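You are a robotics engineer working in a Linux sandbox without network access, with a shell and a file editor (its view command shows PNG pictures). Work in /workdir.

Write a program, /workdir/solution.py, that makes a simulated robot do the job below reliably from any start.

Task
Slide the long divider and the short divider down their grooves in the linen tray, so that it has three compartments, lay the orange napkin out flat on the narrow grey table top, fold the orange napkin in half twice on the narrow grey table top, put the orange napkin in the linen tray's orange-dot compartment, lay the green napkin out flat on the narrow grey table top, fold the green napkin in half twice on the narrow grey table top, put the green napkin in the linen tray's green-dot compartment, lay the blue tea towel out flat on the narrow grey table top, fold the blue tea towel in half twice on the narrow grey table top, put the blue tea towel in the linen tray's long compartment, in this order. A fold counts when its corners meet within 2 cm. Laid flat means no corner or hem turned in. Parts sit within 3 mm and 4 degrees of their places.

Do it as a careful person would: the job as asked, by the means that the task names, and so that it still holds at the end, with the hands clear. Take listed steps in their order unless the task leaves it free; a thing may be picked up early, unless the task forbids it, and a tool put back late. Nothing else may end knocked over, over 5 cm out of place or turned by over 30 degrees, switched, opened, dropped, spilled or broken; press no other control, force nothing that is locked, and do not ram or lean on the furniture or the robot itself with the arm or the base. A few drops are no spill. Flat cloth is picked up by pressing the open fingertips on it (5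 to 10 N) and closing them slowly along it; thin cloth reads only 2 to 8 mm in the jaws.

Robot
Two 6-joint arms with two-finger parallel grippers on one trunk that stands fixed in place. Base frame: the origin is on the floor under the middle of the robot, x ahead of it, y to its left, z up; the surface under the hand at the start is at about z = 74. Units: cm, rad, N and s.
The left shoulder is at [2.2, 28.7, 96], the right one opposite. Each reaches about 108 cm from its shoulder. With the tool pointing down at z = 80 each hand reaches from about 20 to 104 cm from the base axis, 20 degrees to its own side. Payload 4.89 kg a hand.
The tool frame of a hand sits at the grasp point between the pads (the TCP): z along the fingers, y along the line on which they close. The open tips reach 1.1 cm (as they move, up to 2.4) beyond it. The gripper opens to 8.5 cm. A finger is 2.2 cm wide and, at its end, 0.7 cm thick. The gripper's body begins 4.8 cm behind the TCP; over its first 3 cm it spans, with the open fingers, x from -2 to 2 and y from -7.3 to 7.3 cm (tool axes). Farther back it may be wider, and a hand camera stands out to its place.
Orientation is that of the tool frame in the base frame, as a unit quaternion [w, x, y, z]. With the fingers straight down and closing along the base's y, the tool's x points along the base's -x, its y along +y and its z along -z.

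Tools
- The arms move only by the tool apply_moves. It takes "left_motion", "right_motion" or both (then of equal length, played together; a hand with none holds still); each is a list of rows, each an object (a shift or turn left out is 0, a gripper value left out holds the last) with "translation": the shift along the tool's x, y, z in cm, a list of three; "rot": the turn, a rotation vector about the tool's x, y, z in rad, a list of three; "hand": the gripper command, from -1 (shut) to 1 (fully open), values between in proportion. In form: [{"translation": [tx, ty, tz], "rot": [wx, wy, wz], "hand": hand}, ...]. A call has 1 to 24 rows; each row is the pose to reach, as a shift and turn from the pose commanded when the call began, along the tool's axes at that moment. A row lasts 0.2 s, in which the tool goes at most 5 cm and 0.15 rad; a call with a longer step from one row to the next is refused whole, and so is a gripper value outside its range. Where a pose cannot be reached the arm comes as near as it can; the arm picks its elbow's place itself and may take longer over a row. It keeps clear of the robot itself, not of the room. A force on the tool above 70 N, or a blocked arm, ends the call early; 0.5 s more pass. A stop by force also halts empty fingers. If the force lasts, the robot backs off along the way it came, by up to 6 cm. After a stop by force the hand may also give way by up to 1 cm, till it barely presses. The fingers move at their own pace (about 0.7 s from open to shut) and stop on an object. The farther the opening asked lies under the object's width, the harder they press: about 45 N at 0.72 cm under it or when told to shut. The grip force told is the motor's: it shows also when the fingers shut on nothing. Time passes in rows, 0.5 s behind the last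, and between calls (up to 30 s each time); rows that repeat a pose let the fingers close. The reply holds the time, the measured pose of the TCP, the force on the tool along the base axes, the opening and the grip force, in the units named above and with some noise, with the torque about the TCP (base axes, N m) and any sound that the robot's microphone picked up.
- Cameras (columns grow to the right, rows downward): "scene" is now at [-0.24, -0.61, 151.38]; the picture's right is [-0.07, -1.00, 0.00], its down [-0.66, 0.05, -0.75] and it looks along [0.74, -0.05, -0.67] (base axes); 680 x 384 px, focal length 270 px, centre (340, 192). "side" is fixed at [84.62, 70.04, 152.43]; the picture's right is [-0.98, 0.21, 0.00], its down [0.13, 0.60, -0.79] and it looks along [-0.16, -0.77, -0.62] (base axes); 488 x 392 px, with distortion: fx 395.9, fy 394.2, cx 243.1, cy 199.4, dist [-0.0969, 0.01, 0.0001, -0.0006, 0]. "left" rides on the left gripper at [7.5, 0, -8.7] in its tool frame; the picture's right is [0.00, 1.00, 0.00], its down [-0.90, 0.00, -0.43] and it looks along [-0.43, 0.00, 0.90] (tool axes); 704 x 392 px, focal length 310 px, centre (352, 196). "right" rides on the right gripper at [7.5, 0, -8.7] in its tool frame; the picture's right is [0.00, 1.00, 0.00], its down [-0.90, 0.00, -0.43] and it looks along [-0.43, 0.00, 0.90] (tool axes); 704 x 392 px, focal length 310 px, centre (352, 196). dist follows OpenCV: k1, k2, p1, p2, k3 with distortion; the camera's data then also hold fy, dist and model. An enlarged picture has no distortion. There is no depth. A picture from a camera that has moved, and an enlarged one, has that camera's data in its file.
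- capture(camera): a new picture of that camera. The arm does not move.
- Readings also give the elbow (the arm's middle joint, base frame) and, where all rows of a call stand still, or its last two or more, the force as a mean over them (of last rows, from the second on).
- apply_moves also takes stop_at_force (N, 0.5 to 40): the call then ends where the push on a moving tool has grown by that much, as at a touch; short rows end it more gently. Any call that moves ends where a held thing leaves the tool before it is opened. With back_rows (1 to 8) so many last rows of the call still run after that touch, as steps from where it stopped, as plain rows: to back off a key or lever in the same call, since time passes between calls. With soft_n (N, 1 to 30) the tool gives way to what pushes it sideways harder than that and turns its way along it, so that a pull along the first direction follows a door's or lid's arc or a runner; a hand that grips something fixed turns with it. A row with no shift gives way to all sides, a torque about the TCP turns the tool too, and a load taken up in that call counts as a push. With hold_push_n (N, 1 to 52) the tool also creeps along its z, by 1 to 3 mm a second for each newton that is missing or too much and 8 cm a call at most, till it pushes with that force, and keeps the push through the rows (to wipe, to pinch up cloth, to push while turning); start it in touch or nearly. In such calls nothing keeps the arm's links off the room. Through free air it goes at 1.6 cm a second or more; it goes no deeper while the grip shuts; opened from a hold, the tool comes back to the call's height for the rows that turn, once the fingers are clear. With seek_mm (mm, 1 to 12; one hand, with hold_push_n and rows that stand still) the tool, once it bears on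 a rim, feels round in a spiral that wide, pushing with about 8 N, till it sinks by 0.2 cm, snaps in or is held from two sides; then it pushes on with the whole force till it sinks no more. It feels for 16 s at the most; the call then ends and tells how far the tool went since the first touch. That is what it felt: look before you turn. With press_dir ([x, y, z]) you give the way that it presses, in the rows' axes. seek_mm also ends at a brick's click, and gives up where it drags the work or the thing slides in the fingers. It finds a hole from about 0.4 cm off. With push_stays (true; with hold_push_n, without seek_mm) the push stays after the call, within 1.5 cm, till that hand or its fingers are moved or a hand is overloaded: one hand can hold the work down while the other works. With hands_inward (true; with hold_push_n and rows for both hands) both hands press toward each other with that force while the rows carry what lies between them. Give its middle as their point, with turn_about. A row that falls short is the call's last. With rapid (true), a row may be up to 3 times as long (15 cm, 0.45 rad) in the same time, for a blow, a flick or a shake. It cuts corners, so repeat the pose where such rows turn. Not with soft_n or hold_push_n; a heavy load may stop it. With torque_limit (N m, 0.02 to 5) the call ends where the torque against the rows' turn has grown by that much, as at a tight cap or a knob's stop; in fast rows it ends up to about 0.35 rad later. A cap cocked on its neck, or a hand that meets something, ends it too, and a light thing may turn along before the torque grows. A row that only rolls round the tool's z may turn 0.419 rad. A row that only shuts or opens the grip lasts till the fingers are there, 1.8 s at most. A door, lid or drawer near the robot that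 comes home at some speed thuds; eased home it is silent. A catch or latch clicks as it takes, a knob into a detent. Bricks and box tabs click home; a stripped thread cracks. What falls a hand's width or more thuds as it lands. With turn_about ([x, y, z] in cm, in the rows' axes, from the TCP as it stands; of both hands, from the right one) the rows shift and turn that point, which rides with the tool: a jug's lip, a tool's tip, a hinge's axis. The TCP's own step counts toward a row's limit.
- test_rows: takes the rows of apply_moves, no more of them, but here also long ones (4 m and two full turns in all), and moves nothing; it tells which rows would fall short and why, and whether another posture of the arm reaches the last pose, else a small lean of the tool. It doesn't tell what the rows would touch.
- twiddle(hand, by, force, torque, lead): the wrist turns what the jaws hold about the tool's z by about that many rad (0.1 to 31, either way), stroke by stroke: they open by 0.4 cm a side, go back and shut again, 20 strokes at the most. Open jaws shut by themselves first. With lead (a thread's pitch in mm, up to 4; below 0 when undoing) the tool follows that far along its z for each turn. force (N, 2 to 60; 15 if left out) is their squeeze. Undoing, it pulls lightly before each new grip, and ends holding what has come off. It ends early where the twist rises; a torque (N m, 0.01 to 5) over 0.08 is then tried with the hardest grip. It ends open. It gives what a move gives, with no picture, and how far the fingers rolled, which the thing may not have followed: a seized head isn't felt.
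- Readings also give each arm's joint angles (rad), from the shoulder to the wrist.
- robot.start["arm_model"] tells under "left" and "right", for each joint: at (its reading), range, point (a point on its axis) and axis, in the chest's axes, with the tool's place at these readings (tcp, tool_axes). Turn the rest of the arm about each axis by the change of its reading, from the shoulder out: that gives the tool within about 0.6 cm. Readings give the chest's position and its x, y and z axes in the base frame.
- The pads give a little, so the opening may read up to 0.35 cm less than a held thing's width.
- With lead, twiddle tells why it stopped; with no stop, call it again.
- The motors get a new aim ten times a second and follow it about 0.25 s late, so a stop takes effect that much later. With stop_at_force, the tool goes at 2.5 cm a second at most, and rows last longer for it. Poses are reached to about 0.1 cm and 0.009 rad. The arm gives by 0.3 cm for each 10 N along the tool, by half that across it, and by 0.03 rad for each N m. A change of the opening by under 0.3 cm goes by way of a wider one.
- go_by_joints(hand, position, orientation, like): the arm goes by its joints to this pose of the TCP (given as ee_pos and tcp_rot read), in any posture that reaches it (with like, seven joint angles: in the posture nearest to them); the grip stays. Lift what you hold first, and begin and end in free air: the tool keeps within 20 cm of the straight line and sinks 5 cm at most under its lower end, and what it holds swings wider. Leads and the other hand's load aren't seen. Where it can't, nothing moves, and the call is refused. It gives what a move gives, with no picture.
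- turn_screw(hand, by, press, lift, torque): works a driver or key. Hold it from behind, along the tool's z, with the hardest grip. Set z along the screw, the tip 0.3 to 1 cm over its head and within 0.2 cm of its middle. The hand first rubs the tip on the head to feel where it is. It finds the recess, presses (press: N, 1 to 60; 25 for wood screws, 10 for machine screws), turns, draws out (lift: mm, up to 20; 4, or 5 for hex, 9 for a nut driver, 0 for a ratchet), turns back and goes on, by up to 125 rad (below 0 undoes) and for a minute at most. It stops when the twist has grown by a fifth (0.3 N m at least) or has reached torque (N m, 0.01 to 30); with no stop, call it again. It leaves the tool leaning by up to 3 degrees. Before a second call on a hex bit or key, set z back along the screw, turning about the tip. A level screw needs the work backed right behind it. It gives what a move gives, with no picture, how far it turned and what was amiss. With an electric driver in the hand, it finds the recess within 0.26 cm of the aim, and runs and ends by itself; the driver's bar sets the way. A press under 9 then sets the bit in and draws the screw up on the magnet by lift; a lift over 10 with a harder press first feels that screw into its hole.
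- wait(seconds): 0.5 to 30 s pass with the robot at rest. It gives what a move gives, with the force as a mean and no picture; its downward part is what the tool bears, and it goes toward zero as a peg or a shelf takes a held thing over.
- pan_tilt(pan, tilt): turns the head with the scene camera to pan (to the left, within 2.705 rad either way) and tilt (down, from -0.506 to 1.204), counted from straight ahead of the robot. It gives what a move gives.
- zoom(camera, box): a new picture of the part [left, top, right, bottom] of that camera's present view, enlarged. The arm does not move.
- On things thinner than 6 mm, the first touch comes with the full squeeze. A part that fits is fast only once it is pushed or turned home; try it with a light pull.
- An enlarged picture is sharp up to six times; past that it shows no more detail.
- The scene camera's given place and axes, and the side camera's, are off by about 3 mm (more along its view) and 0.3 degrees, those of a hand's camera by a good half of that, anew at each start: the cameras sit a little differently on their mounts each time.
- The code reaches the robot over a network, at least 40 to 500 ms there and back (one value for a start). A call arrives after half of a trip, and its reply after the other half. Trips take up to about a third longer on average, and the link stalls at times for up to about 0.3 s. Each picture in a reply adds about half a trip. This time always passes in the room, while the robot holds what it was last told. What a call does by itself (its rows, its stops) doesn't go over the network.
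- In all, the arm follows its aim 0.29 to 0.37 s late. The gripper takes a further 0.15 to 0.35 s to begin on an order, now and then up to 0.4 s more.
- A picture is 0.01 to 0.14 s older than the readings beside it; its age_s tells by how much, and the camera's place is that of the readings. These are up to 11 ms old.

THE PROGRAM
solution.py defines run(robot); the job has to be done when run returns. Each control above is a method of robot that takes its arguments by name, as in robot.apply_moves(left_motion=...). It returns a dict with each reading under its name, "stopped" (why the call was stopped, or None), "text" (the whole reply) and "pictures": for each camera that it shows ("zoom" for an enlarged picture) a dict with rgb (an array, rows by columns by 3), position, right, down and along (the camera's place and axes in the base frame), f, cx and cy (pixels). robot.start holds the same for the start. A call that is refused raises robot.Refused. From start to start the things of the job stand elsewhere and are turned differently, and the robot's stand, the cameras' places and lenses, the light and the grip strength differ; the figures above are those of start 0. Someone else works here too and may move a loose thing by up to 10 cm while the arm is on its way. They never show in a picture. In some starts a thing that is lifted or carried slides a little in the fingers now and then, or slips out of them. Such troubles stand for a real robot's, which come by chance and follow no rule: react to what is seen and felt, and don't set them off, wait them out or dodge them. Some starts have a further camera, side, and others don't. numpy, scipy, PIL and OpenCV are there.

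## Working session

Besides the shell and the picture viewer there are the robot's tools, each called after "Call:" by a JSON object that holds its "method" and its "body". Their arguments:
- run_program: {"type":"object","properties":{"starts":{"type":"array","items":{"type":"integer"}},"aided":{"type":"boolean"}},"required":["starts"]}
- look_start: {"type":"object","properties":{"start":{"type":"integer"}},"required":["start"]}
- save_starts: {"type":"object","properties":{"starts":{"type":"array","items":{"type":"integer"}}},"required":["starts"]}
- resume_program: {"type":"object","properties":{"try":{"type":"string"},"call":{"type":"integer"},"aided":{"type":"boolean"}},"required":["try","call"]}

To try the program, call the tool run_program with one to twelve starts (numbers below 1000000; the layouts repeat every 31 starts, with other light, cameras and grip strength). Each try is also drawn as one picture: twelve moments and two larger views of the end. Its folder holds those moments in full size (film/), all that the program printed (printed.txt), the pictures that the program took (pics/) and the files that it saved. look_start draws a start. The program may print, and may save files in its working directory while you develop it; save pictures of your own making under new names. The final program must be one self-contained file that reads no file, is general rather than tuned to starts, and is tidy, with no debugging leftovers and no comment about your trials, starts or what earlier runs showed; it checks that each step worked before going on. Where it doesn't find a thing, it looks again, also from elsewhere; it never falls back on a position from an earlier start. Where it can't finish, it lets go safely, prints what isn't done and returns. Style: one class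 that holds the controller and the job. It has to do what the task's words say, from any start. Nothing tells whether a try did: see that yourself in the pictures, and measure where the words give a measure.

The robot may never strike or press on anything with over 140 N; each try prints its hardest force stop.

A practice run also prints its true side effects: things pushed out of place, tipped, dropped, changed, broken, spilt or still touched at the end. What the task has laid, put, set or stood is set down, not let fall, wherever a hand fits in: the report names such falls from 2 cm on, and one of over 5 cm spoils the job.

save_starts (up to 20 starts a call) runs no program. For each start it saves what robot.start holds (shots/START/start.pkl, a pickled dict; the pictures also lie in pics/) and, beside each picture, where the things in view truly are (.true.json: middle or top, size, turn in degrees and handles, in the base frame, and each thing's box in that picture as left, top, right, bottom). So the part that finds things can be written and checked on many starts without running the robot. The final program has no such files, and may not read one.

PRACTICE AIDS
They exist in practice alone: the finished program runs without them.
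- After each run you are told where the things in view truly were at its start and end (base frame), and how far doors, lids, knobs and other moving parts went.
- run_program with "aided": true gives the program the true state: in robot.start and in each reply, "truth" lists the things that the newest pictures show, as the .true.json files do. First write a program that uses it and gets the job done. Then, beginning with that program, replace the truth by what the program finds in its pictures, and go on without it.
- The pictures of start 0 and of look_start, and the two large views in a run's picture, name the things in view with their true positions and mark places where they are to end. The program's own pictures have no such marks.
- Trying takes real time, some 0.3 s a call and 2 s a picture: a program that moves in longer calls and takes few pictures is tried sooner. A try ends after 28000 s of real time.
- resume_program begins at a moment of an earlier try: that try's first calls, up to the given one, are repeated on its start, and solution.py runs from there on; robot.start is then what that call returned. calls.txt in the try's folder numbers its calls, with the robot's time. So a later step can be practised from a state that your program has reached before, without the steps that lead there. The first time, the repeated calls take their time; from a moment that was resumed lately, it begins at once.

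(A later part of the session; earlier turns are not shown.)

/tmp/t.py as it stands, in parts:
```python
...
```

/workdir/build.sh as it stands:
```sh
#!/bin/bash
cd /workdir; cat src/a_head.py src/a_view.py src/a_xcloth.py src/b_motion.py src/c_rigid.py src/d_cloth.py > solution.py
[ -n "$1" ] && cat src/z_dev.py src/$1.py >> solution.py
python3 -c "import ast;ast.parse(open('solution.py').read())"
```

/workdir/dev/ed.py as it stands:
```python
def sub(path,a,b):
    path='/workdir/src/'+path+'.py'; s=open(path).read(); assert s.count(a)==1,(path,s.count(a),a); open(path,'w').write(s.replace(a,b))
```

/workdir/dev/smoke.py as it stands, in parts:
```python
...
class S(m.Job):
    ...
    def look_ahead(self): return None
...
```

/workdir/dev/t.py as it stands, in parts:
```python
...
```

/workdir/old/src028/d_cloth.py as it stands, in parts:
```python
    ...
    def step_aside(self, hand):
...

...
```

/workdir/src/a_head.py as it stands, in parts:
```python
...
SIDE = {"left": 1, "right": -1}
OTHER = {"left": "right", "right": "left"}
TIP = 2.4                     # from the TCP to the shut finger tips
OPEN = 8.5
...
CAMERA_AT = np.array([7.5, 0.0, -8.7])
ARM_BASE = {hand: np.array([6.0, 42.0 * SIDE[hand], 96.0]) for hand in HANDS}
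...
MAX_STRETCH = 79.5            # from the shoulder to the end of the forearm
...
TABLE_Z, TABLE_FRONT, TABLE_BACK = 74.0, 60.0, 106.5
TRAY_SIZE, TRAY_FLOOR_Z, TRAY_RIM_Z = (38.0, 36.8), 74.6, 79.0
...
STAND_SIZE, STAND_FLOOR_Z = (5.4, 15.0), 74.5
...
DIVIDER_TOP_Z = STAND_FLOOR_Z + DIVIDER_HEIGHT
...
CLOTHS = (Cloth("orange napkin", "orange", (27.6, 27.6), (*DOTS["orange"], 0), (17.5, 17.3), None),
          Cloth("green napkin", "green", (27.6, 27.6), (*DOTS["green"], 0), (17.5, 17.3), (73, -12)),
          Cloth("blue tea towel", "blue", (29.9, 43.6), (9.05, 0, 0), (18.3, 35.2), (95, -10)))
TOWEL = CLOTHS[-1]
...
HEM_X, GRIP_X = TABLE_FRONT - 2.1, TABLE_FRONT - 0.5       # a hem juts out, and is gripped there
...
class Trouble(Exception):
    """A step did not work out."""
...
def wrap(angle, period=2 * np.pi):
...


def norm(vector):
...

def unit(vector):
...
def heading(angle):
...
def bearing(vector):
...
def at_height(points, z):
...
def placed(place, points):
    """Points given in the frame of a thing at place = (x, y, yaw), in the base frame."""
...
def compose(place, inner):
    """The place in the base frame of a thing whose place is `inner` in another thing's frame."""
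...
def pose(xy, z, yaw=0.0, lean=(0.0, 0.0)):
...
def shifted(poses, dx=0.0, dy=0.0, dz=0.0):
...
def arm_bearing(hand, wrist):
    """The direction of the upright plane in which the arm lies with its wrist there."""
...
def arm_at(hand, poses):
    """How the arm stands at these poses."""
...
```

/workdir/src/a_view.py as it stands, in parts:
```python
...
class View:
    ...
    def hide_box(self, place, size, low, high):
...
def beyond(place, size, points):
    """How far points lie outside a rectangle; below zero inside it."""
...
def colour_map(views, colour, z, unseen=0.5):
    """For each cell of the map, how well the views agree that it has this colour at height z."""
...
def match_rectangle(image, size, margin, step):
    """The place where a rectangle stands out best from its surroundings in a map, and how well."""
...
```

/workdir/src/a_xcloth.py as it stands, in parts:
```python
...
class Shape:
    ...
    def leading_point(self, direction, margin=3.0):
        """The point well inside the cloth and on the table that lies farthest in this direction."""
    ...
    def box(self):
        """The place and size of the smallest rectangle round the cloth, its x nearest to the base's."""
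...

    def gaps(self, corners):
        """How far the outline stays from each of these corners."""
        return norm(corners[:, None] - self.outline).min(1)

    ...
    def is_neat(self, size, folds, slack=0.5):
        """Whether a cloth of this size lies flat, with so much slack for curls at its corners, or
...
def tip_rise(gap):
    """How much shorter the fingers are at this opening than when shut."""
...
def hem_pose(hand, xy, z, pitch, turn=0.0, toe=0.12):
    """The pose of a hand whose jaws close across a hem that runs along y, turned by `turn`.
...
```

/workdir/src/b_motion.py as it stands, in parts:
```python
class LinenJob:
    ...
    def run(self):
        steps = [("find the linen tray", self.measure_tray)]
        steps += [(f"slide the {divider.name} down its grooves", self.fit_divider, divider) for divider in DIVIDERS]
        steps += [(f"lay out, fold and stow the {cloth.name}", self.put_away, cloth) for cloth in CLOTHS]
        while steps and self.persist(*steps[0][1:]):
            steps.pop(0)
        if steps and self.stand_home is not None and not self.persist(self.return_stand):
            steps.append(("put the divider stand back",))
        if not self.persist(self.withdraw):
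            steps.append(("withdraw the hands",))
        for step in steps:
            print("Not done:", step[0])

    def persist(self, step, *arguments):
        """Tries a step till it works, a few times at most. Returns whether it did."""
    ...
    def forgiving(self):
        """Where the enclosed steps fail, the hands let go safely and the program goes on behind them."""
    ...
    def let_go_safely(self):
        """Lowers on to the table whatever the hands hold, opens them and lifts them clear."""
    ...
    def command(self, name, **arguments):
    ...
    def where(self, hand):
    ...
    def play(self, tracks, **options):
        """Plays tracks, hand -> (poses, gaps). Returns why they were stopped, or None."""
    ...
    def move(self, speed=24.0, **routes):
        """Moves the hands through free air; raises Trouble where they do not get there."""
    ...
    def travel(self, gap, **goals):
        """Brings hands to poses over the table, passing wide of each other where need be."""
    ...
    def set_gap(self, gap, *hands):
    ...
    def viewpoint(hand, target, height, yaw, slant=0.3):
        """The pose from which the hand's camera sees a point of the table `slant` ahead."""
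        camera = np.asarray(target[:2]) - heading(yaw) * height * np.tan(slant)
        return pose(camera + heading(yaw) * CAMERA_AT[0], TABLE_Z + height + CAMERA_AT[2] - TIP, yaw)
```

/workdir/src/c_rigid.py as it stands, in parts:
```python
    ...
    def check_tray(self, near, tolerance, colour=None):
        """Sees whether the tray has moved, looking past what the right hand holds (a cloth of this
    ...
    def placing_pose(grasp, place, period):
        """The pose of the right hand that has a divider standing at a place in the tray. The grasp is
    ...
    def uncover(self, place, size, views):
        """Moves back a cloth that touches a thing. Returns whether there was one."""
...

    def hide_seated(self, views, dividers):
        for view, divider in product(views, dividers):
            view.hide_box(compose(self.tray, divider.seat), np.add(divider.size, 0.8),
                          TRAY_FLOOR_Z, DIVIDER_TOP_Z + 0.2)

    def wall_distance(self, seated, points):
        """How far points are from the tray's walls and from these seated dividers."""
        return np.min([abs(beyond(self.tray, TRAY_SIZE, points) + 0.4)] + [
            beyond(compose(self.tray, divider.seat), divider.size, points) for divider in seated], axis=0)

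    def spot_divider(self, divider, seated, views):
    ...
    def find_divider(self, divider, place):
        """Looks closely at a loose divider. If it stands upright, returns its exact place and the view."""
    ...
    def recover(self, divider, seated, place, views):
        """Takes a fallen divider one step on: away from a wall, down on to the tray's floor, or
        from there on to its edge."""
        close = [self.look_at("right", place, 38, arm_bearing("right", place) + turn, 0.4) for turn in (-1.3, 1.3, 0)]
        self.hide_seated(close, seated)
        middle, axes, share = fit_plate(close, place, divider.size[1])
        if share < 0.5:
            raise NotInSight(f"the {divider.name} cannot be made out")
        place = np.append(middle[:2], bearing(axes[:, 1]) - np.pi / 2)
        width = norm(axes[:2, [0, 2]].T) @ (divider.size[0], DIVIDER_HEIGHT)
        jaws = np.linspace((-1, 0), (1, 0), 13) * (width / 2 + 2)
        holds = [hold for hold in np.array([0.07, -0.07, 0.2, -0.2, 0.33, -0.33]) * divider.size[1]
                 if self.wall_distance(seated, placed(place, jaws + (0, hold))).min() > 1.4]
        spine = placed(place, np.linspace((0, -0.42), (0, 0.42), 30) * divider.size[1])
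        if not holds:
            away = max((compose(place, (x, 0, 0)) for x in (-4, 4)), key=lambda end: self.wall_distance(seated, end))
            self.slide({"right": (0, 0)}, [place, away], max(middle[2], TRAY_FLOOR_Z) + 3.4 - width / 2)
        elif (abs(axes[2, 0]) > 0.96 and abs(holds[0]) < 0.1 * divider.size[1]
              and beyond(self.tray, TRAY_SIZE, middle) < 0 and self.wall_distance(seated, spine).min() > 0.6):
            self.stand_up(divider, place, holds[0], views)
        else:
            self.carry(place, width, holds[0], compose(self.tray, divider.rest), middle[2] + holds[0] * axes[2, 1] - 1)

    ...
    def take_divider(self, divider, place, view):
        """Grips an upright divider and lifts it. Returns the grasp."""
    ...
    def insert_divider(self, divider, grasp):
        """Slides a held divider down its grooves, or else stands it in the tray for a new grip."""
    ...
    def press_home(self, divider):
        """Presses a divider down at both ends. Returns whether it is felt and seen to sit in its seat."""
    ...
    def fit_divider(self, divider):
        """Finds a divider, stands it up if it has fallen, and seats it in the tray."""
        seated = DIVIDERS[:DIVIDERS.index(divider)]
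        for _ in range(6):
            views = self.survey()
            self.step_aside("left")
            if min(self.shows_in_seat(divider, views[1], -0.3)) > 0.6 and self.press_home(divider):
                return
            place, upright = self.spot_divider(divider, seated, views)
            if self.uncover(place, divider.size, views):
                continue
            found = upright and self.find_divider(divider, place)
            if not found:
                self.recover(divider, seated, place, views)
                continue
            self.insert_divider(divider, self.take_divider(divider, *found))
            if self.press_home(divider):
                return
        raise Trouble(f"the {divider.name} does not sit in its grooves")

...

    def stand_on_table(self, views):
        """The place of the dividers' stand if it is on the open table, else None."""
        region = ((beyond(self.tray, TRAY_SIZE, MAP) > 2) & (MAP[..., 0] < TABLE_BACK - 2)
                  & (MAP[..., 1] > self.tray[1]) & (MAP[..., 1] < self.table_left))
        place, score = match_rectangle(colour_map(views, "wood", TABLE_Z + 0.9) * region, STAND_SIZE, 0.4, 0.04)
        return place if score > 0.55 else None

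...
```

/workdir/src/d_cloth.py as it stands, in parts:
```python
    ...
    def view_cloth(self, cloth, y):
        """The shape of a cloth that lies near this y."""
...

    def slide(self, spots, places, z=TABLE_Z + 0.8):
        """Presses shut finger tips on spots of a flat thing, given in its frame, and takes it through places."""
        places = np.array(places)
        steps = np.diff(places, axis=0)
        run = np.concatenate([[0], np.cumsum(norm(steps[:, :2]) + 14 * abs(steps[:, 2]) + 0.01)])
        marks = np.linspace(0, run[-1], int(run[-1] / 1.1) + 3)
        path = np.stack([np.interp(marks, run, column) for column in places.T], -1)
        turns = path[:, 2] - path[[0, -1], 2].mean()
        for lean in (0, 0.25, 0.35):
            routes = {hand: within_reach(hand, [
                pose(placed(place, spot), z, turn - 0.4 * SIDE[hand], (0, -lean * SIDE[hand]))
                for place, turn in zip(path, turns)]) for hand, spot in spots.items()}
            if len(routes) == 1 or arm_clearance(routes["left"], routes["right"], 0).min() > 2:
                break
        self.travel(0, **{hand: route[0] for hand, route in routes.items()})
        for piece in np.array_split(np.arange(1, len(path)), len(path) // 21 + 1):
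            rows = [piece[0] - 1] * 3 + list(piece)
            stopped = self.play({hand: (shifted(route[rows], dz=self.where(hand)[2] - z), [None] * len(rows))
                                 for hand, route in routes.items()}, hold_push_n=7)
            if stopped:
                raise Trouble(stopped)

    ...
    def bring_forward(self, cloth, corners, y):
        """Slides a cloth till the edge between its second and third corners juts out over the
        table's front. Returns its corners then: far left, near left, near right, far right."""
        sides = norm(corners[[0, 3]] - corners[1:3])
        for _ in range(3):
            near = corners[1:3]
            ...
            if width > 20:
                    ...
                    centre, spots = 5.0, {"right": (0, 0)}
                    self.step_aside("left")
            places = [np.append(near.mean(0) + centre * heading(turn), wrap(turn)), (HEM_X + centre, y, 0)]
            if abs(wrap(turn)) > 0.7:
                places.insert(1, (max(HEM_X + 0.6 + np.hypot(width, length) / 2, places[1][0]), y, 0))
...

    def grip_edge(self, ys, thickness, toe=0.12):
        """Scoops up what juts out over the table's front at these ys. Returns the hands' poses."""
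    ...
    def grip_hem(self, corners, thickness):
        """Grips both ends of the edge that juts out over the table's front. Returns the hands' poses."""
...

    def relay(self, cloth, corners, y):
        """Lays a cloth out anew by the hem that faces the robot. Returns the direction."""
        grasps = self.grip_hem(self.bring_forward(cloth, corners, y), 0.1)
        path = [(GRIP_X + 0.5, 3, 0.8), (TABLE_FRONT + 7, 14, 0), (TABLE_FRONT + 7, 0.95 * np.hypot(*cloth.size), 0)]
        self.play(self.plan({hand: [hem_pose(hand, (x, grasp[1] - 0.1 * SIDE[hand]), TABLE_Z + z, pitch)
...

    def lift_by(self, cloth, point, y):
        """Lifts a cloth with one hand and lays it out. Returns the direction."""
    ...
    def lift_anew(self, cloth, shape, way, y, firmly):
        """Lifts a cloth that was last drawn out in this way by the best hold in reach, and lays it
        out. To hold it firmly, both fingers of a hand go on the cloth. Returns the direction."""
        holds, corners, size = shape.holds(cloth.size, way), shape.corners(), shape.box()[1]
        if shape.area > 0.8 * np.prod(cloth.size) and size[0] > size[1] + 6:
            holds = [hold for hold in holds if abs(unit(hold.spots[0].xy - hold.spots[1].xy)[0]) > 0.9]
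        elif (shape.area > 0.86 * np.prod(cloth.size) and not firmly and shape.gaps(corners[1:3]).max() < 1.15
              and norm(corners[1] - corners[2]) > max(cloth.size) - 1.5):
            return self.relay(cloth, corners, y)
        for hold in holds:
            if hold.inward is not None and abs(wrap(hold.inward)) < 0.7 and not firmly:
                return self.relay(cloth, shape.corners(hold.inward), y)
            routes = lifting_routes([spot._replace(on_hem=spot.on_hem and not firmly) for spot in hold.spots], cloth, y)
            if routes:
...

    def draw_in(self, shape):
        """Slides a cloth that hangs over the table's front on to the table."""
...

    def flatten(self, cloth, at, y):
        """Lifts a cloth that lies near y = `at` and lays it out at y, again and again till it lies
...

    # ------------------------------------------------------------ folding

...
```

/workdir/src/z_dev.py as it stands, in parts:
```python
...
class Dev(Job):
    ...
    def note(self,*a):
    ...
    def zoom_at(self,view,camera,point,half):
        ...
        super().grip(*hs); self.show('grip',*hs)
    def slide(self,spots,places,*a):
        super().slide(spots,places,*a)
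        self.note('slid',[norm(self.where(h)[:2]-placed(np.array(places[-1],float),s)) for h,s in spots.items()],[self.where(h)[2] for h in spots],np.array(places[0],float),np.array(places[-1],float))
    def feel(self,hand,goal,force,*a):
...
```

View /tmp/a.png

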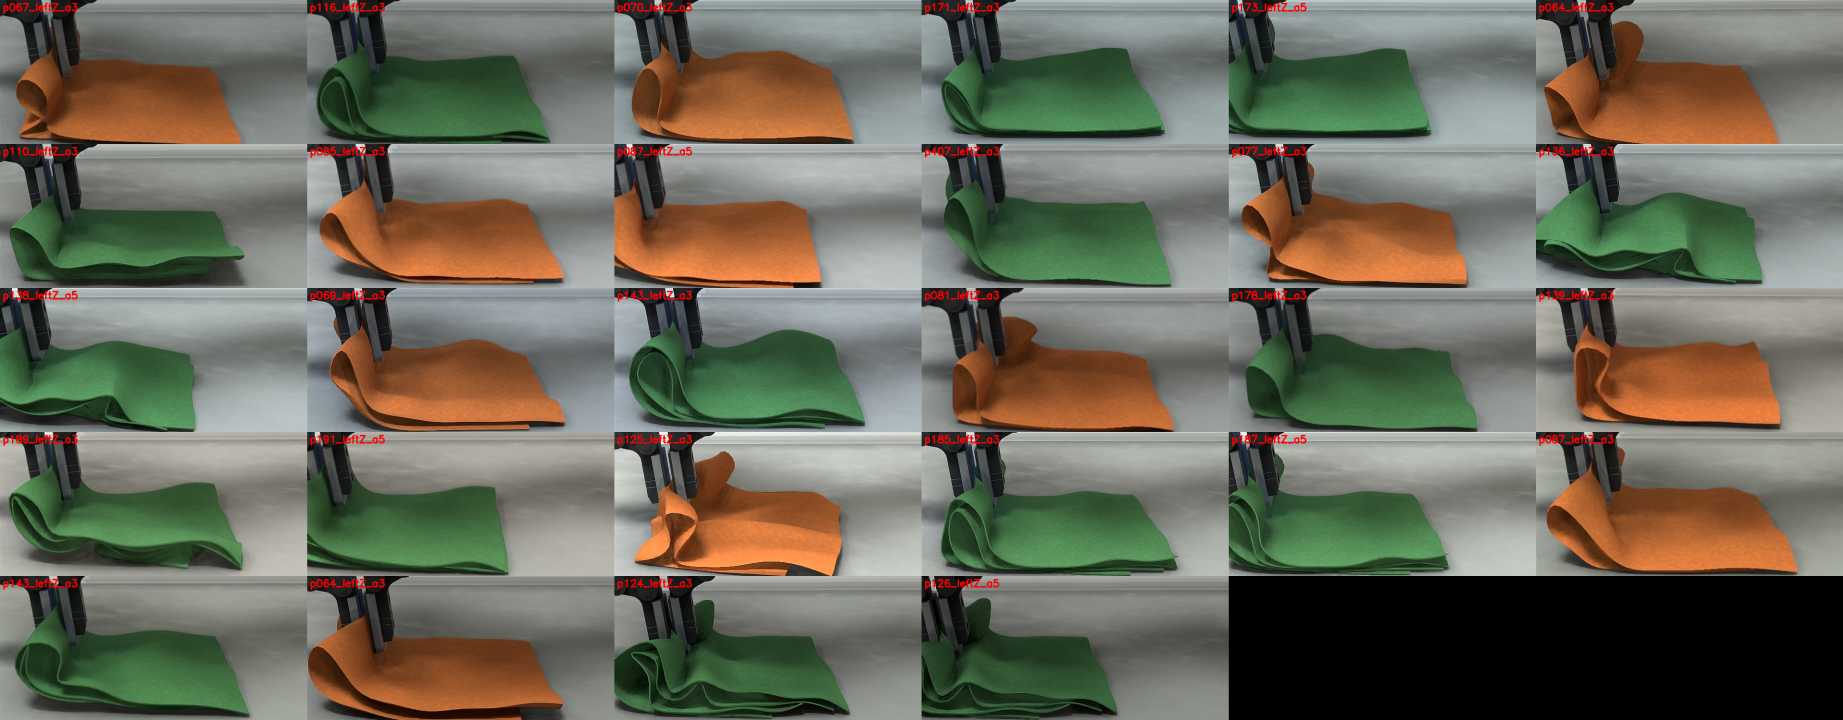

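```bash
cd /workdir && cp -r src old/src031 && python3 - <<'E'
import sys; sys.path.insert(0,'dev')
from ed import sub
sub('b_motion','''        """The pose from which the hand's camera sees a point of the table `slant` ahead."""
        camera = np.asarray(target[:2]) - heading(yaw) * height * np.tan(slant)
        return pose(camera + heading(yaw) * CAMERA_AT[0], TABLE_Z + height + CAMERA_AT[2] - TIP, yaw)''',
'''        """The pose from which the hand's camera sees a point of the table `slant` ahead. It swings
        about that point toward the arm's base as far as the arm's reach demands."""
        offset = [*heading(yaw) * (CAMERA_AT[0] - height * np.tan(slant)), height + CAMERA_AT[2] - TIP]
        for lean in np.arange(0, 0.6, 0.02)[:, None] * unit(target[:2] - ARM_BASE[hand][:2]):
            tips = at_height(target, TABLE_Z) + Rotation.from_rotvec([lean[1], -lean[0], 0]).apply(offset)
            if arm_at(hand, pose(tips, tips[2], yaw, lean)).stretch < MAX_STRETCH:
                break
        return pose(tips, tips[2], yaw, lean)''')
sub('b_motion','''        if steps and self.stand_home is not None and not self.persist(self.return_stand):''',
'''        if 0 < len(steps) <= len(CLOTHS) and self.stand_home is not None and not self.persist(self.return_stand):''')
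sub('c_rigid','''        self.step_aside("left")
        outward = arm_bearing("right", self.tray)
''','''        self.stand_home = self.stand_on_table(views, 0.42)
        self.step_aside("left")
        outward = arm_bearing("right", self.tray)
''')
sub('c_rigid','''    def stand_on_table(self, views):
        """The place of the dividers' stand if it is on the open table, else None."""''','''    def stand_on_table(self, views, least=0.55):
        """The place of the dividers' stand if at least so much of it shows on the open table, else None."""''')
sub('c_rigid','''        place, score = match_rectangle(colour_map(views, "wood", TABLE_Z + 0.9) * region, STAND_SIZE, 0.4, 0.04)
        return place if score > 0.55 else None''','''        place, score = match_rectangle(colour_map(views, "wood", TABLE_Z + 0.9, 0) * region, STAND_SIZE, 0.4, 0.04)
        return place if score > least else None''')
sub('c_rigid','''    def wall_distance(self, seated, points):
        """How far points are from the tray's walls and from these seated dividers."""
        return np.min([abs(beyond(self.tray, TRAY_SIZE, points) + 0.4)] + [
            beyond(compose(self.tray, divider.seat), divider.size, points) for divider in seated], axis=0)
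''','''    def wall_distance(self, seated, points, stand=None):
        """How far points are from the tray's walls, from these seated dividers and from the stand."""
        boxes = [(self.seat(divider), divider.size) for divider in seated] + [(stand, STAND_SIZE)] * (stand is not None)
        return np.min([abs(beyond(self.tray, TRAY_SIZE, points) + 0.4)] + [beyond(*box, points) for box in boxes], 0)
''')
sub('c_rigid','''    def hide_seated(self, views, dividers):
        for view, divider in product(views, dividers):
            view.hide_box(compose(self.tray, divider.seat), np.add(divider.size, 0.8),
                          TRAY_FLOOR_Z, DIVIDER_TOP_Z + 0.2)
''','''    def seat(self, divider):
        return compose(self.tray, divider.seat)

    def hide_seated(self, views, dividers):
        for view, divider in product(views, dividers):
            view.hide_box(self.seat(divider), np.add(divider.size, 0.8), TRAY_FLOOR_Z, DIVIDER_TOP_Z + 0.2)
''')
s=open('src/c_rigid.py').read()
a,b=s.split('    def hide_seated',1)
b=b.replace('compose(self.tray, divider.seat)','self.seat(divider)')
open('src/c_rigid.py','w').write(a+'    def hide_seated'+b)
sub('c_rigid','''        holds = [hold for hold in np.array([0.07, -0.07, 0.2, -0.2, 0.33, -0.33]) * divider.size[1]
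                 if self.wall_distance(seated, placed(place, jaws + (0, hold))).min() > 1.4]''','''        stand = self.stand_on_table(views, 0.42)
        if stand is not None and middle[2] > TABLE_Z + 1.3 and beyond(stand, STAND_SIZE, middle) < 1:
            stand = None                                # the divider lies on top of it
        holds = [hold for hold in np.array([0.07, -0.07, 0.2, -0.2, 0.33, -0.33]) * divider.size[1]
                 if self.wall_distance(seated, placed(place, jaws + (0, hold)), stand).min() > 1.4]''')
sub('c_rigid','''            away = max((compose(place, (x, 0, 0)) for x in (-4, 4)), key=lambda end: self.wall_distance(seated, end))
''','''            away = max((compose(place, (x, 0, 0)) for x in (-4, 4)),
                       key=lambda end: self.wall_distance(seated, end, stand))
''')
sub('c_rigid','''        self.check_tray(shifted(self.placing_pose(grasp, self.seat(divider), divider.period), dz=13), 0.2)''',
'''        self.check_tray(self.viewpoint("right", self.tray, 43, arm_bearing("right", self.tray), 0.42), 0.2)''')
sub('c_rigid','''            if self.uncover(place, divider.size, views):
                continue
            found = upright and self.find_divider(divider, place)
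            if not found:
                self.recover(divider, seated, place, views)
                continue
            self.insert_divider(divider, self.take_divider(divider, *found))
            if self.press_home(divider):
                return
''','''            found = upright and self.find_divider(divider, place)
            if found:
                self.insert_divider(divider, self.take_divider(divider, *found))
                if self.press_home(divider):
                    return
            elif not self.uncover(place, divider.size, views):
                self.recover(divider, seated, place, views)
''')
# ---- cloth
sub('a_xcloth','''    def gaps(self, corners):''','''    def hem_corners(self, size):
        """The corners, if a straight edge as long as the cloth faces the robot; else None."""
        turns = np.arange(-0.8, 0.81, 0.02)
        depths = self.outline @ heading(turns)
        straight = (depths < depths.min(0) + 0.9).sum(0) * self.STEP
        corners = self.corners(np.mean(turns[straight > straight.max() - 0.3]))
        if (straight.max() > 0.62 * max(size) and abs(norm(corners[1] - corners[2]) - max(size)) < 1.8
                and self.gaps(corners[1:3]).max() < 2.8 and self.area > 0.6 * np.prod(size)):
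            return corners
        return None

    def gaps(self, corners):''')
sub('d_cloth','''    def slide(self, spots, places, z=TABLE_Z + 0.8):
        """Presses shut finger tips on spots of a flat thing, given in its frame, and takes it through places."""''',
'''    def slide(self, spots, places, z=TABLE_Z + 0.8, gap=0.0, still=None):
        """Presses finger tips on spots of a flat thing, given in its frame, and takes it through places.
        If one hand is to stay still, it holds the thing back, and the other wipes lightly over it."""''')
sub('d_cloth','''                pose(placed(place, spot), z, turn - 0.4 * SIDE[hand], (0, -lean * SIDE[hand]))
''','''                pose(placed(path[0] if hand == still else place, spot), z - tip_rise(gap), turn - 0.4 * SIDE[hand],
                     (0, -lean * SIDE[hand]))
''')
sub('d_cloth','''        self.travel(0, **{hand: route[0] for hand, route in routes.items()})''','''        self.travel(gap, **{hand: route[0] for hand, route in routes.items()})''')
sub('d_cloth','''            stopped = self.play({hand: (shifted(route[rows], dz=self.where(hand)[2] - z), [None] * len(rows))
                                 for hand, route in routes.items()}, hold_push_n=7)''','''            stopped = self.play({hand: (shifted(route[rows], dz=self.where(hand)[2] - route[0, 2]), [None] * len(rows))
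                                 for hand, route in routes.items()}, hold_push_n=3 if still else 7)''')
sub('d_cloth','''    def relay(self, cloth, corners, y):
        """Lays a cloth out anew by the hem that faces the robot. Returns the direction."""
        grasps = self.grip_hem(self.bring_forward(cloth, corners, y), 0.1)
''','''    def relay(self, cloth, shape, corners, y):
        """Lays a cloth out anew by the hem that faces the robot, gripped beside any dog-ears. Returns the direction."""
        ears = shape.gaps(corners[1:3])
        corners = self.bring_forward(cloth, corners, y)
        corners[1:3, 1] -= 1.2 * ears * (ears > 1.2) * [1, -1]
        grasps = self.grip_hem(corners, 0.1)
''')
sub('d_cloth','''        holds, corners, size = shape.holds(cloth.size, way), shape.corners(), shape.box()[1]
        if shape.area > 0.8 * np.prod(cloth.size) and size[0] > size[1] + 6:
            holds = [hold for hold in holds if abs(unit(hold.spots[0].xy - hold.spots[1].xy)[0]) > 0.9]
        elif (shape.area > 0.86 * np.prod(cloth.size) and not firmly and shape.gaps(corners[1:3]).max() < 1.15
              and norm(corners[1] - corners[2]) > max(cloth.size) - 1.5):
            return self.relay(cloth, corners, y)
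        for hold in holds:
            if hold.inward is not None and abs(wrap(hold.inward)) < 0.7 and not firmly:
                return self.relay(cloth, shape.corners(hold.inward), y)
''','''        holds, size = shape.holds(cloth.size, way), shape.box()[1]
        if shape.area > 0.8 * np.prod(cloth.size) and size[0] > size[1] + 6:
            holds = [hold for hold in holds if abs(unit(hold.spots[0].xy - hold.spots[1].xy)[0]) > 0.9]
        for hold in holds:
            if hold.inward is not None and abs(wrap(hold.inward)) < 0.7 and not firmly:
                return self.relay(cloth, shape, shape.corners(hold.inward), y)
''')
s=open('src/d_cloth.py').read()
i=s.index('    def flatten(self'); j=s.index('    # ------------------------------------------------------------ folding')
s=s[:i]+'''    def wipe_flat(self, cloth, shape, corners):
        """Wipes outward over a cloth's curled corners while the other hand holds it. Returns whether there were any."""
        spread_out = shape.area > 0.88 * np.prod(cloth.size)
        curled = [corner for corner, gap, near in zip(corners, shape.gaps(corners), (False, True, True, False))
                  if (0.85 if spread_out else 1.15) < gap < 2.8 and (near or spread_out)]
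        for corner in curled:
            outward = unit((corner - corners.mean(0)) / np.ptp(corners, axis=0))
            hand = "left" if outward[1] > 0 else "right"
            with self.forgiving():
                self.slide({hand: (0, 0), OTHER[hand]: -18 * outward},
                           [(*corner - 6 * outward, 0), (*corner + 0.8 * outward, 0)], still=OTHER[hand])
        return bool(curled)

    def flatten(self, cloth, at, y):
        """Lifts a cloth that lies near y = `at` and lays it out at y, again and again till it lies
        flat with a long hem toward the robot."""
        way, missed, drawn_in, wiped, areas, slack = None, False, False, False, [], 0.0
        for _ in range(40):
            shape = self.view_cloth(cloth, at)
            at, corners = shape.centre[1], shape.hem_corners(cloth.size)
            front, back = np.percentile(shape.outline[:, 0], (0, 100))
            if corners is not None and front > TABLE_FRONT and shape.is_neat(cloth.size, 0):
                if shape.is_neat(cloth.size, 0, slack):
                    return
                slack = min(slack + 0.05, 0.35)
            if not drawn_in and front < TABLE_FRONT - 0.2 and back < TABLE_BACK - 6:
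                drawn_in = True
                self.draw_in(shape)
                continue
            if not wiped and corners is not None and front > TABLE_FRONT and self.wipe_flat(cloth, shape, corners):
                wiped = True
                continue
            if not missed:
                areas.append(shape.area / np.prod(cloth.size))
            patience = 2 if max(areas) < 0.66 else 4 if max(areas) < 0.9 else 8
            stalled = len(areas) > patience + 1 and max(areas[-patience:]) < 1.05 * max(areas[:-patience])
            folded = areas[-1] < 0.56 and shape.area > 0.9 * np.prod(shape.box()[1])
            firmly, missed, drawn_in, wiped = missed, True, False, False
            with self.forgiving():
                if stalled or folded:
                    rays = shape.outline - shape.centre
                    tip = rays[(norm(rays) - 0.5 * rays @ heading(way or 0.0) * (-1 if folded else 1)).argmax()]
                    way, areas = self.lift_by(cloth, shape.leading_point(tip, 2.0), y), []
                elif corners is not None and (areas[-1] > 0.88 or not firmly):
                    way = self.relay(cloth, shape, corners, y)
                else:
                    way = self.lift_anew(cloth, shape, way, y, firmly)
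                missed, at = False, y
        raise Trouble(f"the {cloth.name} does not come flat")

'''+s[j:]
open('src/d_cloth.py','w').write(s)
E
sed -i 's/def slide(self,spots,places,\*a):/def slide(self,spots,places,*a,**k):/; s/super().slide(spots,places,\*a)/super().slide(spots,places,*a,**k)/' src/z_dev.py
sed -i "s/self.note('slid',/self.note('wiped' if k.get('still') else 'slid',/" src/z_dev.py
./build.sh; cat > /tmp/hc.py <<'E'
import sys; sys.path.insert(0,'/workdir/dev')
from t import *
import glob
ims=[]
for d in sorted(glob.glob('/workdir/runs/031_*')):
    r=d.split('/')[-1]; L=open(d+'/log.txt').read().split('\n'); col=None; k=0
    for i,l in enumerate(L):
        p=l.split()
        if len(p)>6 and p[5]=='put_away': col=p[6]
        if len(p)>6 and p[4]=='SEE' and p[5]=='flatten' and float(p[6])>0.6:
            nxt=L[i+1].split()[5]
            if nxt=='relay' or nxt=='neat_corners': k+=1
            s=shape(r,int(p[3][1:]),col); size=[c for c in m.CLOTHS if c.colour==col][0].size
            c=s.hem_corners(size)
            print(r,p[3],p[6],nxt,None if c is None else s.gaps(c).round(1).tolist())
E
python3 /tmp/hc.py > /tmp/hc.txt; awk '{print $4, ($5=="None"?"none":"hem")}' /tmp/hc.txt | sort | uniq -c; grep -E "(relay|neat_corners) None" /tmp/hc.txt; grep -E "spread \[" /tmp/hc.txt | grep -v start43
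```

```text
      6 lift_by hem
      1 lift_by none
     37 neat_corners hem
     85 relay hem
     55 spread hem
     29 spread none
031_start35 p79 0.63 spread [0.6, 0.8, 0.9, 1.3]
031_start35 p81 0.64 spread [0.9, 1.2, 0.5, 1.0]
031_start42 p277 0.75 spread [1.5, 1.1, 0.6, 0.9]
031_start42 p422 0.84 spread [0.8, 0.6, 1.4, 0.3]
031_start44 p93 0.65 spread [0.6, 0.6, 1.1, 0.8]
031_start45 p88 0.74 spread [1.0, 0.5, 1.9, 0.9]
031_start45 p90 0.77 spread [1.1, 0.8, 1.6, 1.8]
031_start45 p92 0.8 spread [1.1, 0.9, 1.6, 1.9]
031_start45 p99 0.95 spread [0.7, 0.9, 1.5, 0.5]
031_start45 p104 0.8 spread [0.5, 0.7, 1.5, 0.7]
031_start46 p40 0.64 spread [1.2, 1.1, 0.8, 0.4]
031_start46 p42 0.62 spread [1.3, 1.1, 1.4, 0.4]
031_start46 p137 0.73 spread [0.7, 0.8, 0.6, 1.2]
031_start46 p140 0.9 spread [2.0, 0.5, 2.0, 0.6]
031_start46 p202 0.69 spread [1.6, 0.7, 0.6, 0.6]
031_start47 p62 0.9 spread [0.8, 1.4, 0.6, 1.4]
031_start47 p65 0.86 spread [1.6, 0.6, 1.1, 0.3]
031_start47 p68 0.84 spread [0.5, 1.5, 0.6, 0.5]
031_start47 p71 0.81 spread [0.5, 0.7, 1.0, 0.5]
031_start47 p73 0.78 spread [0.5, 1.2, 1.4, 0.4]
031_start47 p88 0.76 spread [2.2, 1.3, 0.5, 1.0]
031_start47 p91 0.8 spread [1.0, 0.4, 1.1, 0.5]
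031_start47 p94 0.94 spread [0.5, 1.3, 0.7, 1.8]
031_start47 p97 0.82 spread [1.5, 0.4, 1.0, 0.5]
031_start47 p100 0.85 spread [0.5, 1.8, 0.6, 1.0]
031_start48 p144 0.75 spread [0.8, 0.6, 0.9, 1.0]
```

```bash
cd /workdir && python3 - <<'E'
import sys; sys.path.insert(0,'dev')
from ed import sub
sub('d_cloth','''        curled = [corner for corner, gap, near in zip(corners, shape.gaps(corners), (False, True, True, False))
                  if (0.85 if spread_out else 1.15) < gap < 2.8 and (near or spread_out)]
        for corner in curled:
            outward = unit((corner - corners.mean(0)) / np.ptp(corners, axis=0))
''','''        curled = [k for k, gap in enumerate(shape.gaps(corners))
                  if (0.85 if spread_out else 1.15) < gap < 2.8 and (spread_out or k in (1, 2))]
        for k in curled:
            corner, outward = corners[k], unit(unit(corners[k] - corners[[k - 1, k - 3]]).sum(0))
''')
sub('d_cloth','''        path = [(held - 2.6, held + 8), (held - 2.6, held + 2.5), (held - 1.2, held + 1.2),
                (held / 2, held / 2 + 1.8), (2.2, 3.8), (0, 1.7)]
        return np.array([hem_pose("right", placed(place, (last + run, 0)), TRAY_FLOOR_Z + z, 0.15, turn, toe)
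                         for run, z in path])''','''        drag = 4.5 * (cloth is TOWEL)
        path = [(held - 2.6 + drag, held + 8, 0.15), (held - 2.6 + drag, held + 2.5, 0.3), (held - 1.2 + drag, held + 1.2, 0.5),
                (held / 2 + drag, held / 2 + 1.8, 0.6), (2.2 + drag, 4.2, 0.6), (0, 2.9, 0.52)]
        return np.array([hem_pose("right", placed(place, (last + run, 0)), TRAY_FLOOR_Z + z, pitch, turn, toe)
                         for run, z, pitch in path])''')
sub('d_cloth','''        self.set_gap(2.4, "right")
        self.move(speed=10, right=[shifted(self.where("right"), dz=7)])''','''        self.set_gap(1.8, "right")
        self.move(speed=10, right=[shifted(route[-1], *-3 * route[-1, 4:], 3), shifted(route[-1], *-4 * route[-1, 4:], 8)])''')
E
cat > src/lay.py <<'E'
class Lay(Dev):
    def peek(self,tag,target,yaw):
        h=heading(yaw); self.travel(OPEN,right=pose(np.array(target)-8.1*h,82.5,yaw,0.5*h))
        self.tag=tag; self.command('zoom',camera='right',box=[352-140,196-78,352+140,196+78]); self.tag=''
    def seen(self,cloth,y): return self.view_cloth(cloth,y).corners()
    def spin(self,cloth,c,angle):
        m=c.mean(0); self.step_aside('left'); self.slide({'right':(0,0)},[(*m,0),(max(m[0],72),m[1],angle)],gap=8.0)
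        return self.seen(cloth,m[1])
    def take(self,cloth,c,y,off):
        length=norm(c[[0,3]]-c[1:3]).mean()
        mid=self.bring_forward(cloth,c,y)[1:3,1].mean()+off; self.step_aside('left')
        self.grip_edge({'right':mid},0.6,0)
        self.move(speed=14,right=[hem_pose('right',(GRIP_X+run,mid),TABLE_Z+z,p,toe=0) for run,z,p in [(0.3,2.4,0.9),(0.6*length,0.8*length,0.2),(0.7*length,length+7,0.15)]])
        return mid,length-1.6
    def trial(self,cloth,c,y):
        side=1 if y<0 else -1     # open side
        self.step_aside('left'); self.peek('t0',c.mean(0),-1.3*side)
        c=self.spin(cloth,c,np.pi); side=-side
        order=[('c1',0,0.15,1.7),('c2',2.6,0.5,2.8)][::1 if (self.layout+(cloth.colour=='green'))%2 else -1]
        for tag,off,p,z in order:
            mid,h=self.take(cloth,c,y,off*side)
            P=lambda run,z,p:hem_pose('right',(68+run,mid),TABLE_Z+z,p,0,0)
            self.move(speed=14,right=[P(h-2.6,h+8,0.15)])
            self.move(speed=8,right=[P(h-2.6,h+2.5,0.15),P(h-1.2,h+1.2,0.15),P(h/2,h/2+1.8,p),P(2.2,z+1.8,p),P(0,z,p)])
            self.set_gap(1.8,'right'); self.move(speed=8,right=[P(-1.8,z+(1 if p<0.3 else 3),p),P(-2,z+7,p)])
            self.peek(tag,(72.5,y),-1.3*side); c=self.seen(cloth,y)
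        c=self.spin(cloth,c,np.pi); side=-side
        self.step_aside('left'); self.peek('t1',c.mean(0),-1.3*side)
        mid,h=self.take(cloth,c,y,0); L=h-0.7; H=5.0
        turn=wrap(self.tray[2],np.pi/2)-np.pi/2
        rim=np.append(self.tray[:2],turn); half=18.4 if abs(wrap(self.tray[2],np.pi))<0.8 else 19.0
        rim=compose(rim,(-half,-9,0))
        P=lambda run,z,p:hem_pose('right',placed(rim,(run,0)),TABLE_Z+z,p,turn,0)
        spot=at_height(placed(rim,(-7,-4)),76)
        self.command('pan_tilt',pan=float(bearing(spot)),tilt=0.8); cam=self.look_ahead()
        def go(tag,*ps):
            self.move(speed=8,right=[P(*p) for p in ps]); self.tag=tag; self.zoom_at(cam,'scene',spot,7); self.tag=''
        order=[('r1',1.05),('r2',0.5)][::1 if (self.layout//2+(cloth.colour=='green'))%2 else -1]
        for tag,p in order:
            self.move(speed=14,right=[P(-2,L+H+4,0.15),P(4.3,L+H+3,0.15)])
            go(tag+'a',(4.3,L+H-2.2,0.15),(-3.5,H+8.5,0.5),(-7.5,H+5.4,p))
            go(tag+'b',(-11,H+2.5,p),(-12.3,H+2.2,p))
            go(tag+'c',(-12.8,4.6,min(p,0.75)),(-12.8,2.9,0.5))
            if tag==order[0][0]: self.move(speed=10,right=[P(-8,8,0.3),P(-5,L+H+4,0.15)])
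        self.set_gap(1.8,'right'); self.move(speed=8,right=[P(-14.3,5.9,0.5),P(-14.8,11,0.5)])
        m=placed(rim,(-8.5,0)); self.peek(tag+'d',m,0)
        c=self.seen(cloth,m[1]); m=c.mean(0); self.step_aside('left')
        self.slide({'right':(0,0)},[(*m,0),(m[0],m[1]+5,0),(74,y,np.pi/2)],gap=8.0)
        return self.seen(cloth,y)
    def stow(self,cloth,corners,y):
        if cloth is not TOWEL and not getattr(self,'did'+cloth.colour,False):
            setattr(self,'did'+cloth.colour,True)
            try: corners=self.trial(cloth,corners,y)
            except Trouble as t:
                self.note('TRIAL FAILED',t); self.let_go_safely(); corners=self.seen(cloth,y)
        super().stow(cloth,corners,y)
    def is_stowed(self,cloth):
        super().is_stowed(cloth); return True
def run(robot):
    b=Lay(robot); b.limit=4600
    try: b.run()
    except Exception: b.note(traceback.format_exc())
    b.note('END')
E
./build.sh lay; cat dev/smoke.py | head -40; python3 dev/smoke.py 0 24 2>&1 | tail
```

```text
import sys; sys.path.insert(0,'/workdir/dev')
import fake,importlib.util,os,numpy as np,glob,time,cv2,json,traceback
sp=importlib.util.spec_from_file_location('sol','/workdir/solution.py'); m=importlib.util.module_from_spec(sp); sp.loader.exec_module(m)
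os.makedirs('/tmp/fake',exist_ok=True); os.chdir('/tmp/fake')
class V:
    clear=np.ones((4,4),bool)
    def mask(s,c): return np.zeros((4,4),bool)
    def share(s,*a): return 0
class S(m.Job):
    def locate_tray(self,v,t): return True
    def look(self,h): return V()
    def look_ahead(self): return None
    def view_cloth(self,cloth,y):
        y=np.clip(y,-25,15)
        self.travel(m.OPEN, **{hand: self.viewpoint(hand, (79, y + 13 * m.SIDE[hand]), 47, 0, 0.4) for hand in m.HANDS})
        return self.shape()
    def shape(self):
        m.colour_map=lambda *a:((m.beyond(self.place,self.size,m.MAP)<0)&(a[1]=='x')).astype(np.float32)
        return m.Shape([],'x',m.MAP[...,0]>0)
    def slide(self,spots,places,*z):
        super().slide(spots,places,*z)
        a,b=np.array(places[0],float),np.array(places[-1],float)
        loc=np.append(m.placed([0,0,-a[2]],self.place[:2]-a[:2]),self.place[2]-a[2])
        self.place=m.compose(b,loc)
        if self.sloppy: self.place+=[2,0,0.05]; self.sloppy=False
        q=round(self.place[2]/(np.pi/2)); self.place[2]-=q*np.pi/2; self.size=np.roll(self.size,q)
    def let_go(self,depth,th):
        super().let_go(depth,th)
        if self.folding:
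            self.place=self.place+[self.size[0]/4,0,0]; self.size=self.size*[0.5,1]
    def play(self,tracks,**o):
        c=self.clearance(tracks); self.minc=min(self.minc,c)
        if c<1: print('      close %.1f'%c,[(f.name,f.lineno) for f in traceback.extract_stack()[-5:-1]],{h:np.round(p[-1],1) for h,(p,g) in tracks.items()})
        for h,(p,g) in tracks.items():
            a=m.arm_at(h,np.array(p)); self.maxroll=max(self.maxroll,abs(a.roll).max()); self.maxs=max(self.maxs,a.stretch.max())
        return super().play(tracks,**o)
    def rep(self,tag):
        self.line+=' | %s c%.1f r%.1f s%.0f'%(tag,self.minc,self.maxroll,self.maxs); self.minc=99; self.maxroll=self.maxs=0
m.find_corner=lambda *a:None
m.hanging_length=lambda *a:None
  File "/workdir/dev/smoke.py", line 53, in <module>
    b.relay(cloth,sh.corners(),y); b.rep('relay')
    ~~~~~~~^^^^^^^^^^^^^^^^^^^^^^
TypeError: LinenJob.relay() missing 1 required positional argument: 'y'
0 orange y -13
0 green y -9
0 blue y 0
24 orange y -26
24 green y -22
24 blue y -13
```

```bash
cd /workdir && sed -n 40,80p dev/smoke.py; sed -i 's/def slide(self,spots,places,\*z):/def slide(self,spots,places,*z,**k):/; s/        super().slide(spots,places,\*z)/        super().slide(spots,places,*z,**k)\n        if k.get("still"): return/; s/b.relay(cloth,sh.corners(),y); b.rep(.relay.)/sh.gaps=lambda c:np.full(len(c),1.5); b.wipe_flat(cloth,sh,sh.corners()); b.rep("wipe"); b.relay(cloth,sh,sh.corners(),y); b.rep("relay")/' dev/smoke.py; python3 dev/smoke.py 0 24 2>&1 | tail -30 | cut -c1-260
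```

```text
m.hanging_length=lambda *a:None
for k in map(int,sys.argv[1:]):
  for cloth in m.CLOTHS:
    f=fake.Fake(k); b=S(f); b.minc=99; b.maxroll=b.maxs=0; b.folding=b.sloppy=False; T={t['name']:t for t in f.start['truth']}
    t=T['linen tray']; b.tray=np.array([*t['centre'][:2],np.radians(t['yaw'])])
    edge=m.placed(b.tray,m.rectangle(*m.TRAY_SIZE))[:,1].max()
    g=np.array(T['green napkin']['corners'])[:,1]
    left={'orange':g.min(),'green':g.max()-15,'blue':g.max()+4}[cloth.colour]
    y=(edge+left)/2
    b.line='%d %s y %.0f'%(k,cloth.colour,y)
    try:
        b.place=np.array([64+cloth.size[0]/2,y+1,0.1]); b.size=np.array(cloth.size)
        sh=b.view_cloth(cloth,y)
        b.relay(cloth,sh.corners(),y); b.rep('relay')
        b.place=np.array([63.5+cloth.size[0]/2,y,0.0]); b.folding=True
        b.while_neat(b.fold,cloth,0,y,y); b.rep('fold1')
        y2=min(left-18,0) if cloth.colour!='blue' else left-25
        b.sloppy=True
        b.while_neat(b.fold,cloth,1,y,y2); b.rep('fold2')
        b.while_neat(b.stow,cloth,2,y2,y2); b.rep('stow')
    except Exception: traceback.print_exc()
    print(b.line)
0 orange y -13 | wipe c2.4 r0.4 s79 | relay c9.3 r1.6 s80 | fold1 c9.1 r1.6 s80 | fold2 c3.2 r1.6 s79 | stow c6.1 r1.8 s79
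0 green y -9 | wipe c2.3 r0.4 s79 | relay c7.1 r1.5 s79 | fold1 c9.1 r1.5 s79 | fold2 c3.3 r1.5 s78 | stow c6.1 r1.9 s78
      close 0.9 [('bring_forward', 1391), ('view_cloth', 15), ('travel', 896), ('move', 878)] {'left': array([ 66.6,  26.3, 109.9,   0. ,   0. ,   0. ]), 'right': array([ 66.6,   0.3, 109.9,   0. ,   0. ,   0. ])}
      close 0.9 [('slide', 21), ('slide', 1349), ('travel', 896), ('move', 878)] {'right': array([67.3, 12.6, 74.8,  0.4,  0. ,  0. ]), 'left': array([96.2, 13.9, 74.8, -0.4,  0.2, -0. ])}
      close 0.9 [('bring_forward', 1391), ('view_cloth', 15), ('travel', 896), ('move', 878)] {'left': array([ 66.6,  26.3, 109.9,   0. ,   0. ,   0. ]), 'right': array([ 66.6,   0.3, 109.9,   0. ,   0. ,   0. ])}
0 blue y 0 | wipe c2.5 r0.4 s79 | relay c7.1 r1.5 s79 | fold1 c11.1 r1.5 s79 | fold2 c0.9 r1.5 s79 | stow c8.1 r2.2 s80
24 orange y -26 | wipe c3.1 r1.1 s80 | relay c7.9 r1.8 s80 | fold1 c9.1 r2.0 s80 | fold2 c3.3 r1.8 s79 | stow c6.1 r2.0 s79
24 green y -22 | wipe c4.9 r1.1 s80 | relay c9.4 r1.7 s80 | fold1 c9.3 r1.8 s80 | fold2 c3.3 r1.7 s79 | stow c6.1 r2.2 s79
24 blue y -13 | wipe c2.5 r1.1 s79 | relay c7.6 r1.7 s79 | fold1 c11.1 r1.7 s79 | fold2 c1.4 r1.7 s80 | stow c7.4 r2.4 s79
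```

```bash
cd /workdir && sed -e 's/^for k in map(int/for n in "peek seen spin take trial".split(): setattr(S,n,getattr(m.Lay,n))\nS.layout=0; S.zoom_at=lambda *a:None\n_c=S.command\nS.command=lambda s,n,**k: None if n=="zoom" else _c(s,n,**k)\nfor k in map(int/' -e "s/b.while_neat(b.stow,cloth,2,y2,y2)/b.folding=False; cloth is m.TOWEL or b.trial(cloth,b.neat_corners(cloth,2,y2),y2); b.rep('trial'); b.while_neat(b.stow,cloth,2,y2,y2)/" dev/smoke.py > /tmp/smoke2.py; python3 /tmp/smoke2.py 0 24 2>&1 | grep -v "close 0.9" | tail -30 | cut -c1-260
```

```text
0 orange y -13 | wipe c2.4 r0.4 s79 | relay c9.3 r1.6 s80 | fold1 c9.1 r1.6 s80 | fold2 c3.2 r1.6 s79 | trial c6.1 r1.9 s79 | stow c11.1 r1.8 s79
0 green y -9 | wipe c2.3 r0.4 s79 | relay c7.1 r1.5 s79 | fold1 c9.1 r1.5 s79 | fold2 c3.3 r1.5 s78 | trial c6.1 r2.0 s78 | stow c11.1 r1.9 s69
0 blue y 0 | wipe c2.5 r0.4 s79 | relay c7.1 r1.5 s79 | fold1 c11.1 r1.5 s79 | fold2 c0.9 r1.5 s79 | trial c99.0 r0.0 s0 | stow c8.1 r2.2 s80
24 orange y -26 | wipe c3.1 r1.1 s80 | relay c7.9 r1.8 s80 | fold1 c9.1 r2.0 s80 | fold2 c3.3 r1.8 s79 | trial c6.1 r1.8 s78 | stow c11.1 r2.0 s79
24 green y -22 | wipe c4.9 r1.1 s80 | relay c9.4 r1.7 s80 | fold1 c9.3 r1.8 s80 | fold2 c3.3 r1.7 s79 | trial c6.1 r1.9 s79 | stow c11.1 r2.2 s72
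24 blue y -13 | wipe c2.5 r1.1 s79 | relay c7.6 r1.7 s79 | fold1 c11.1 r1.7 s79 | fold2 c1.4 r1.7 s80 | trial c99.0 r0.0 s0 | stow c7.4 r2.4 s79
```

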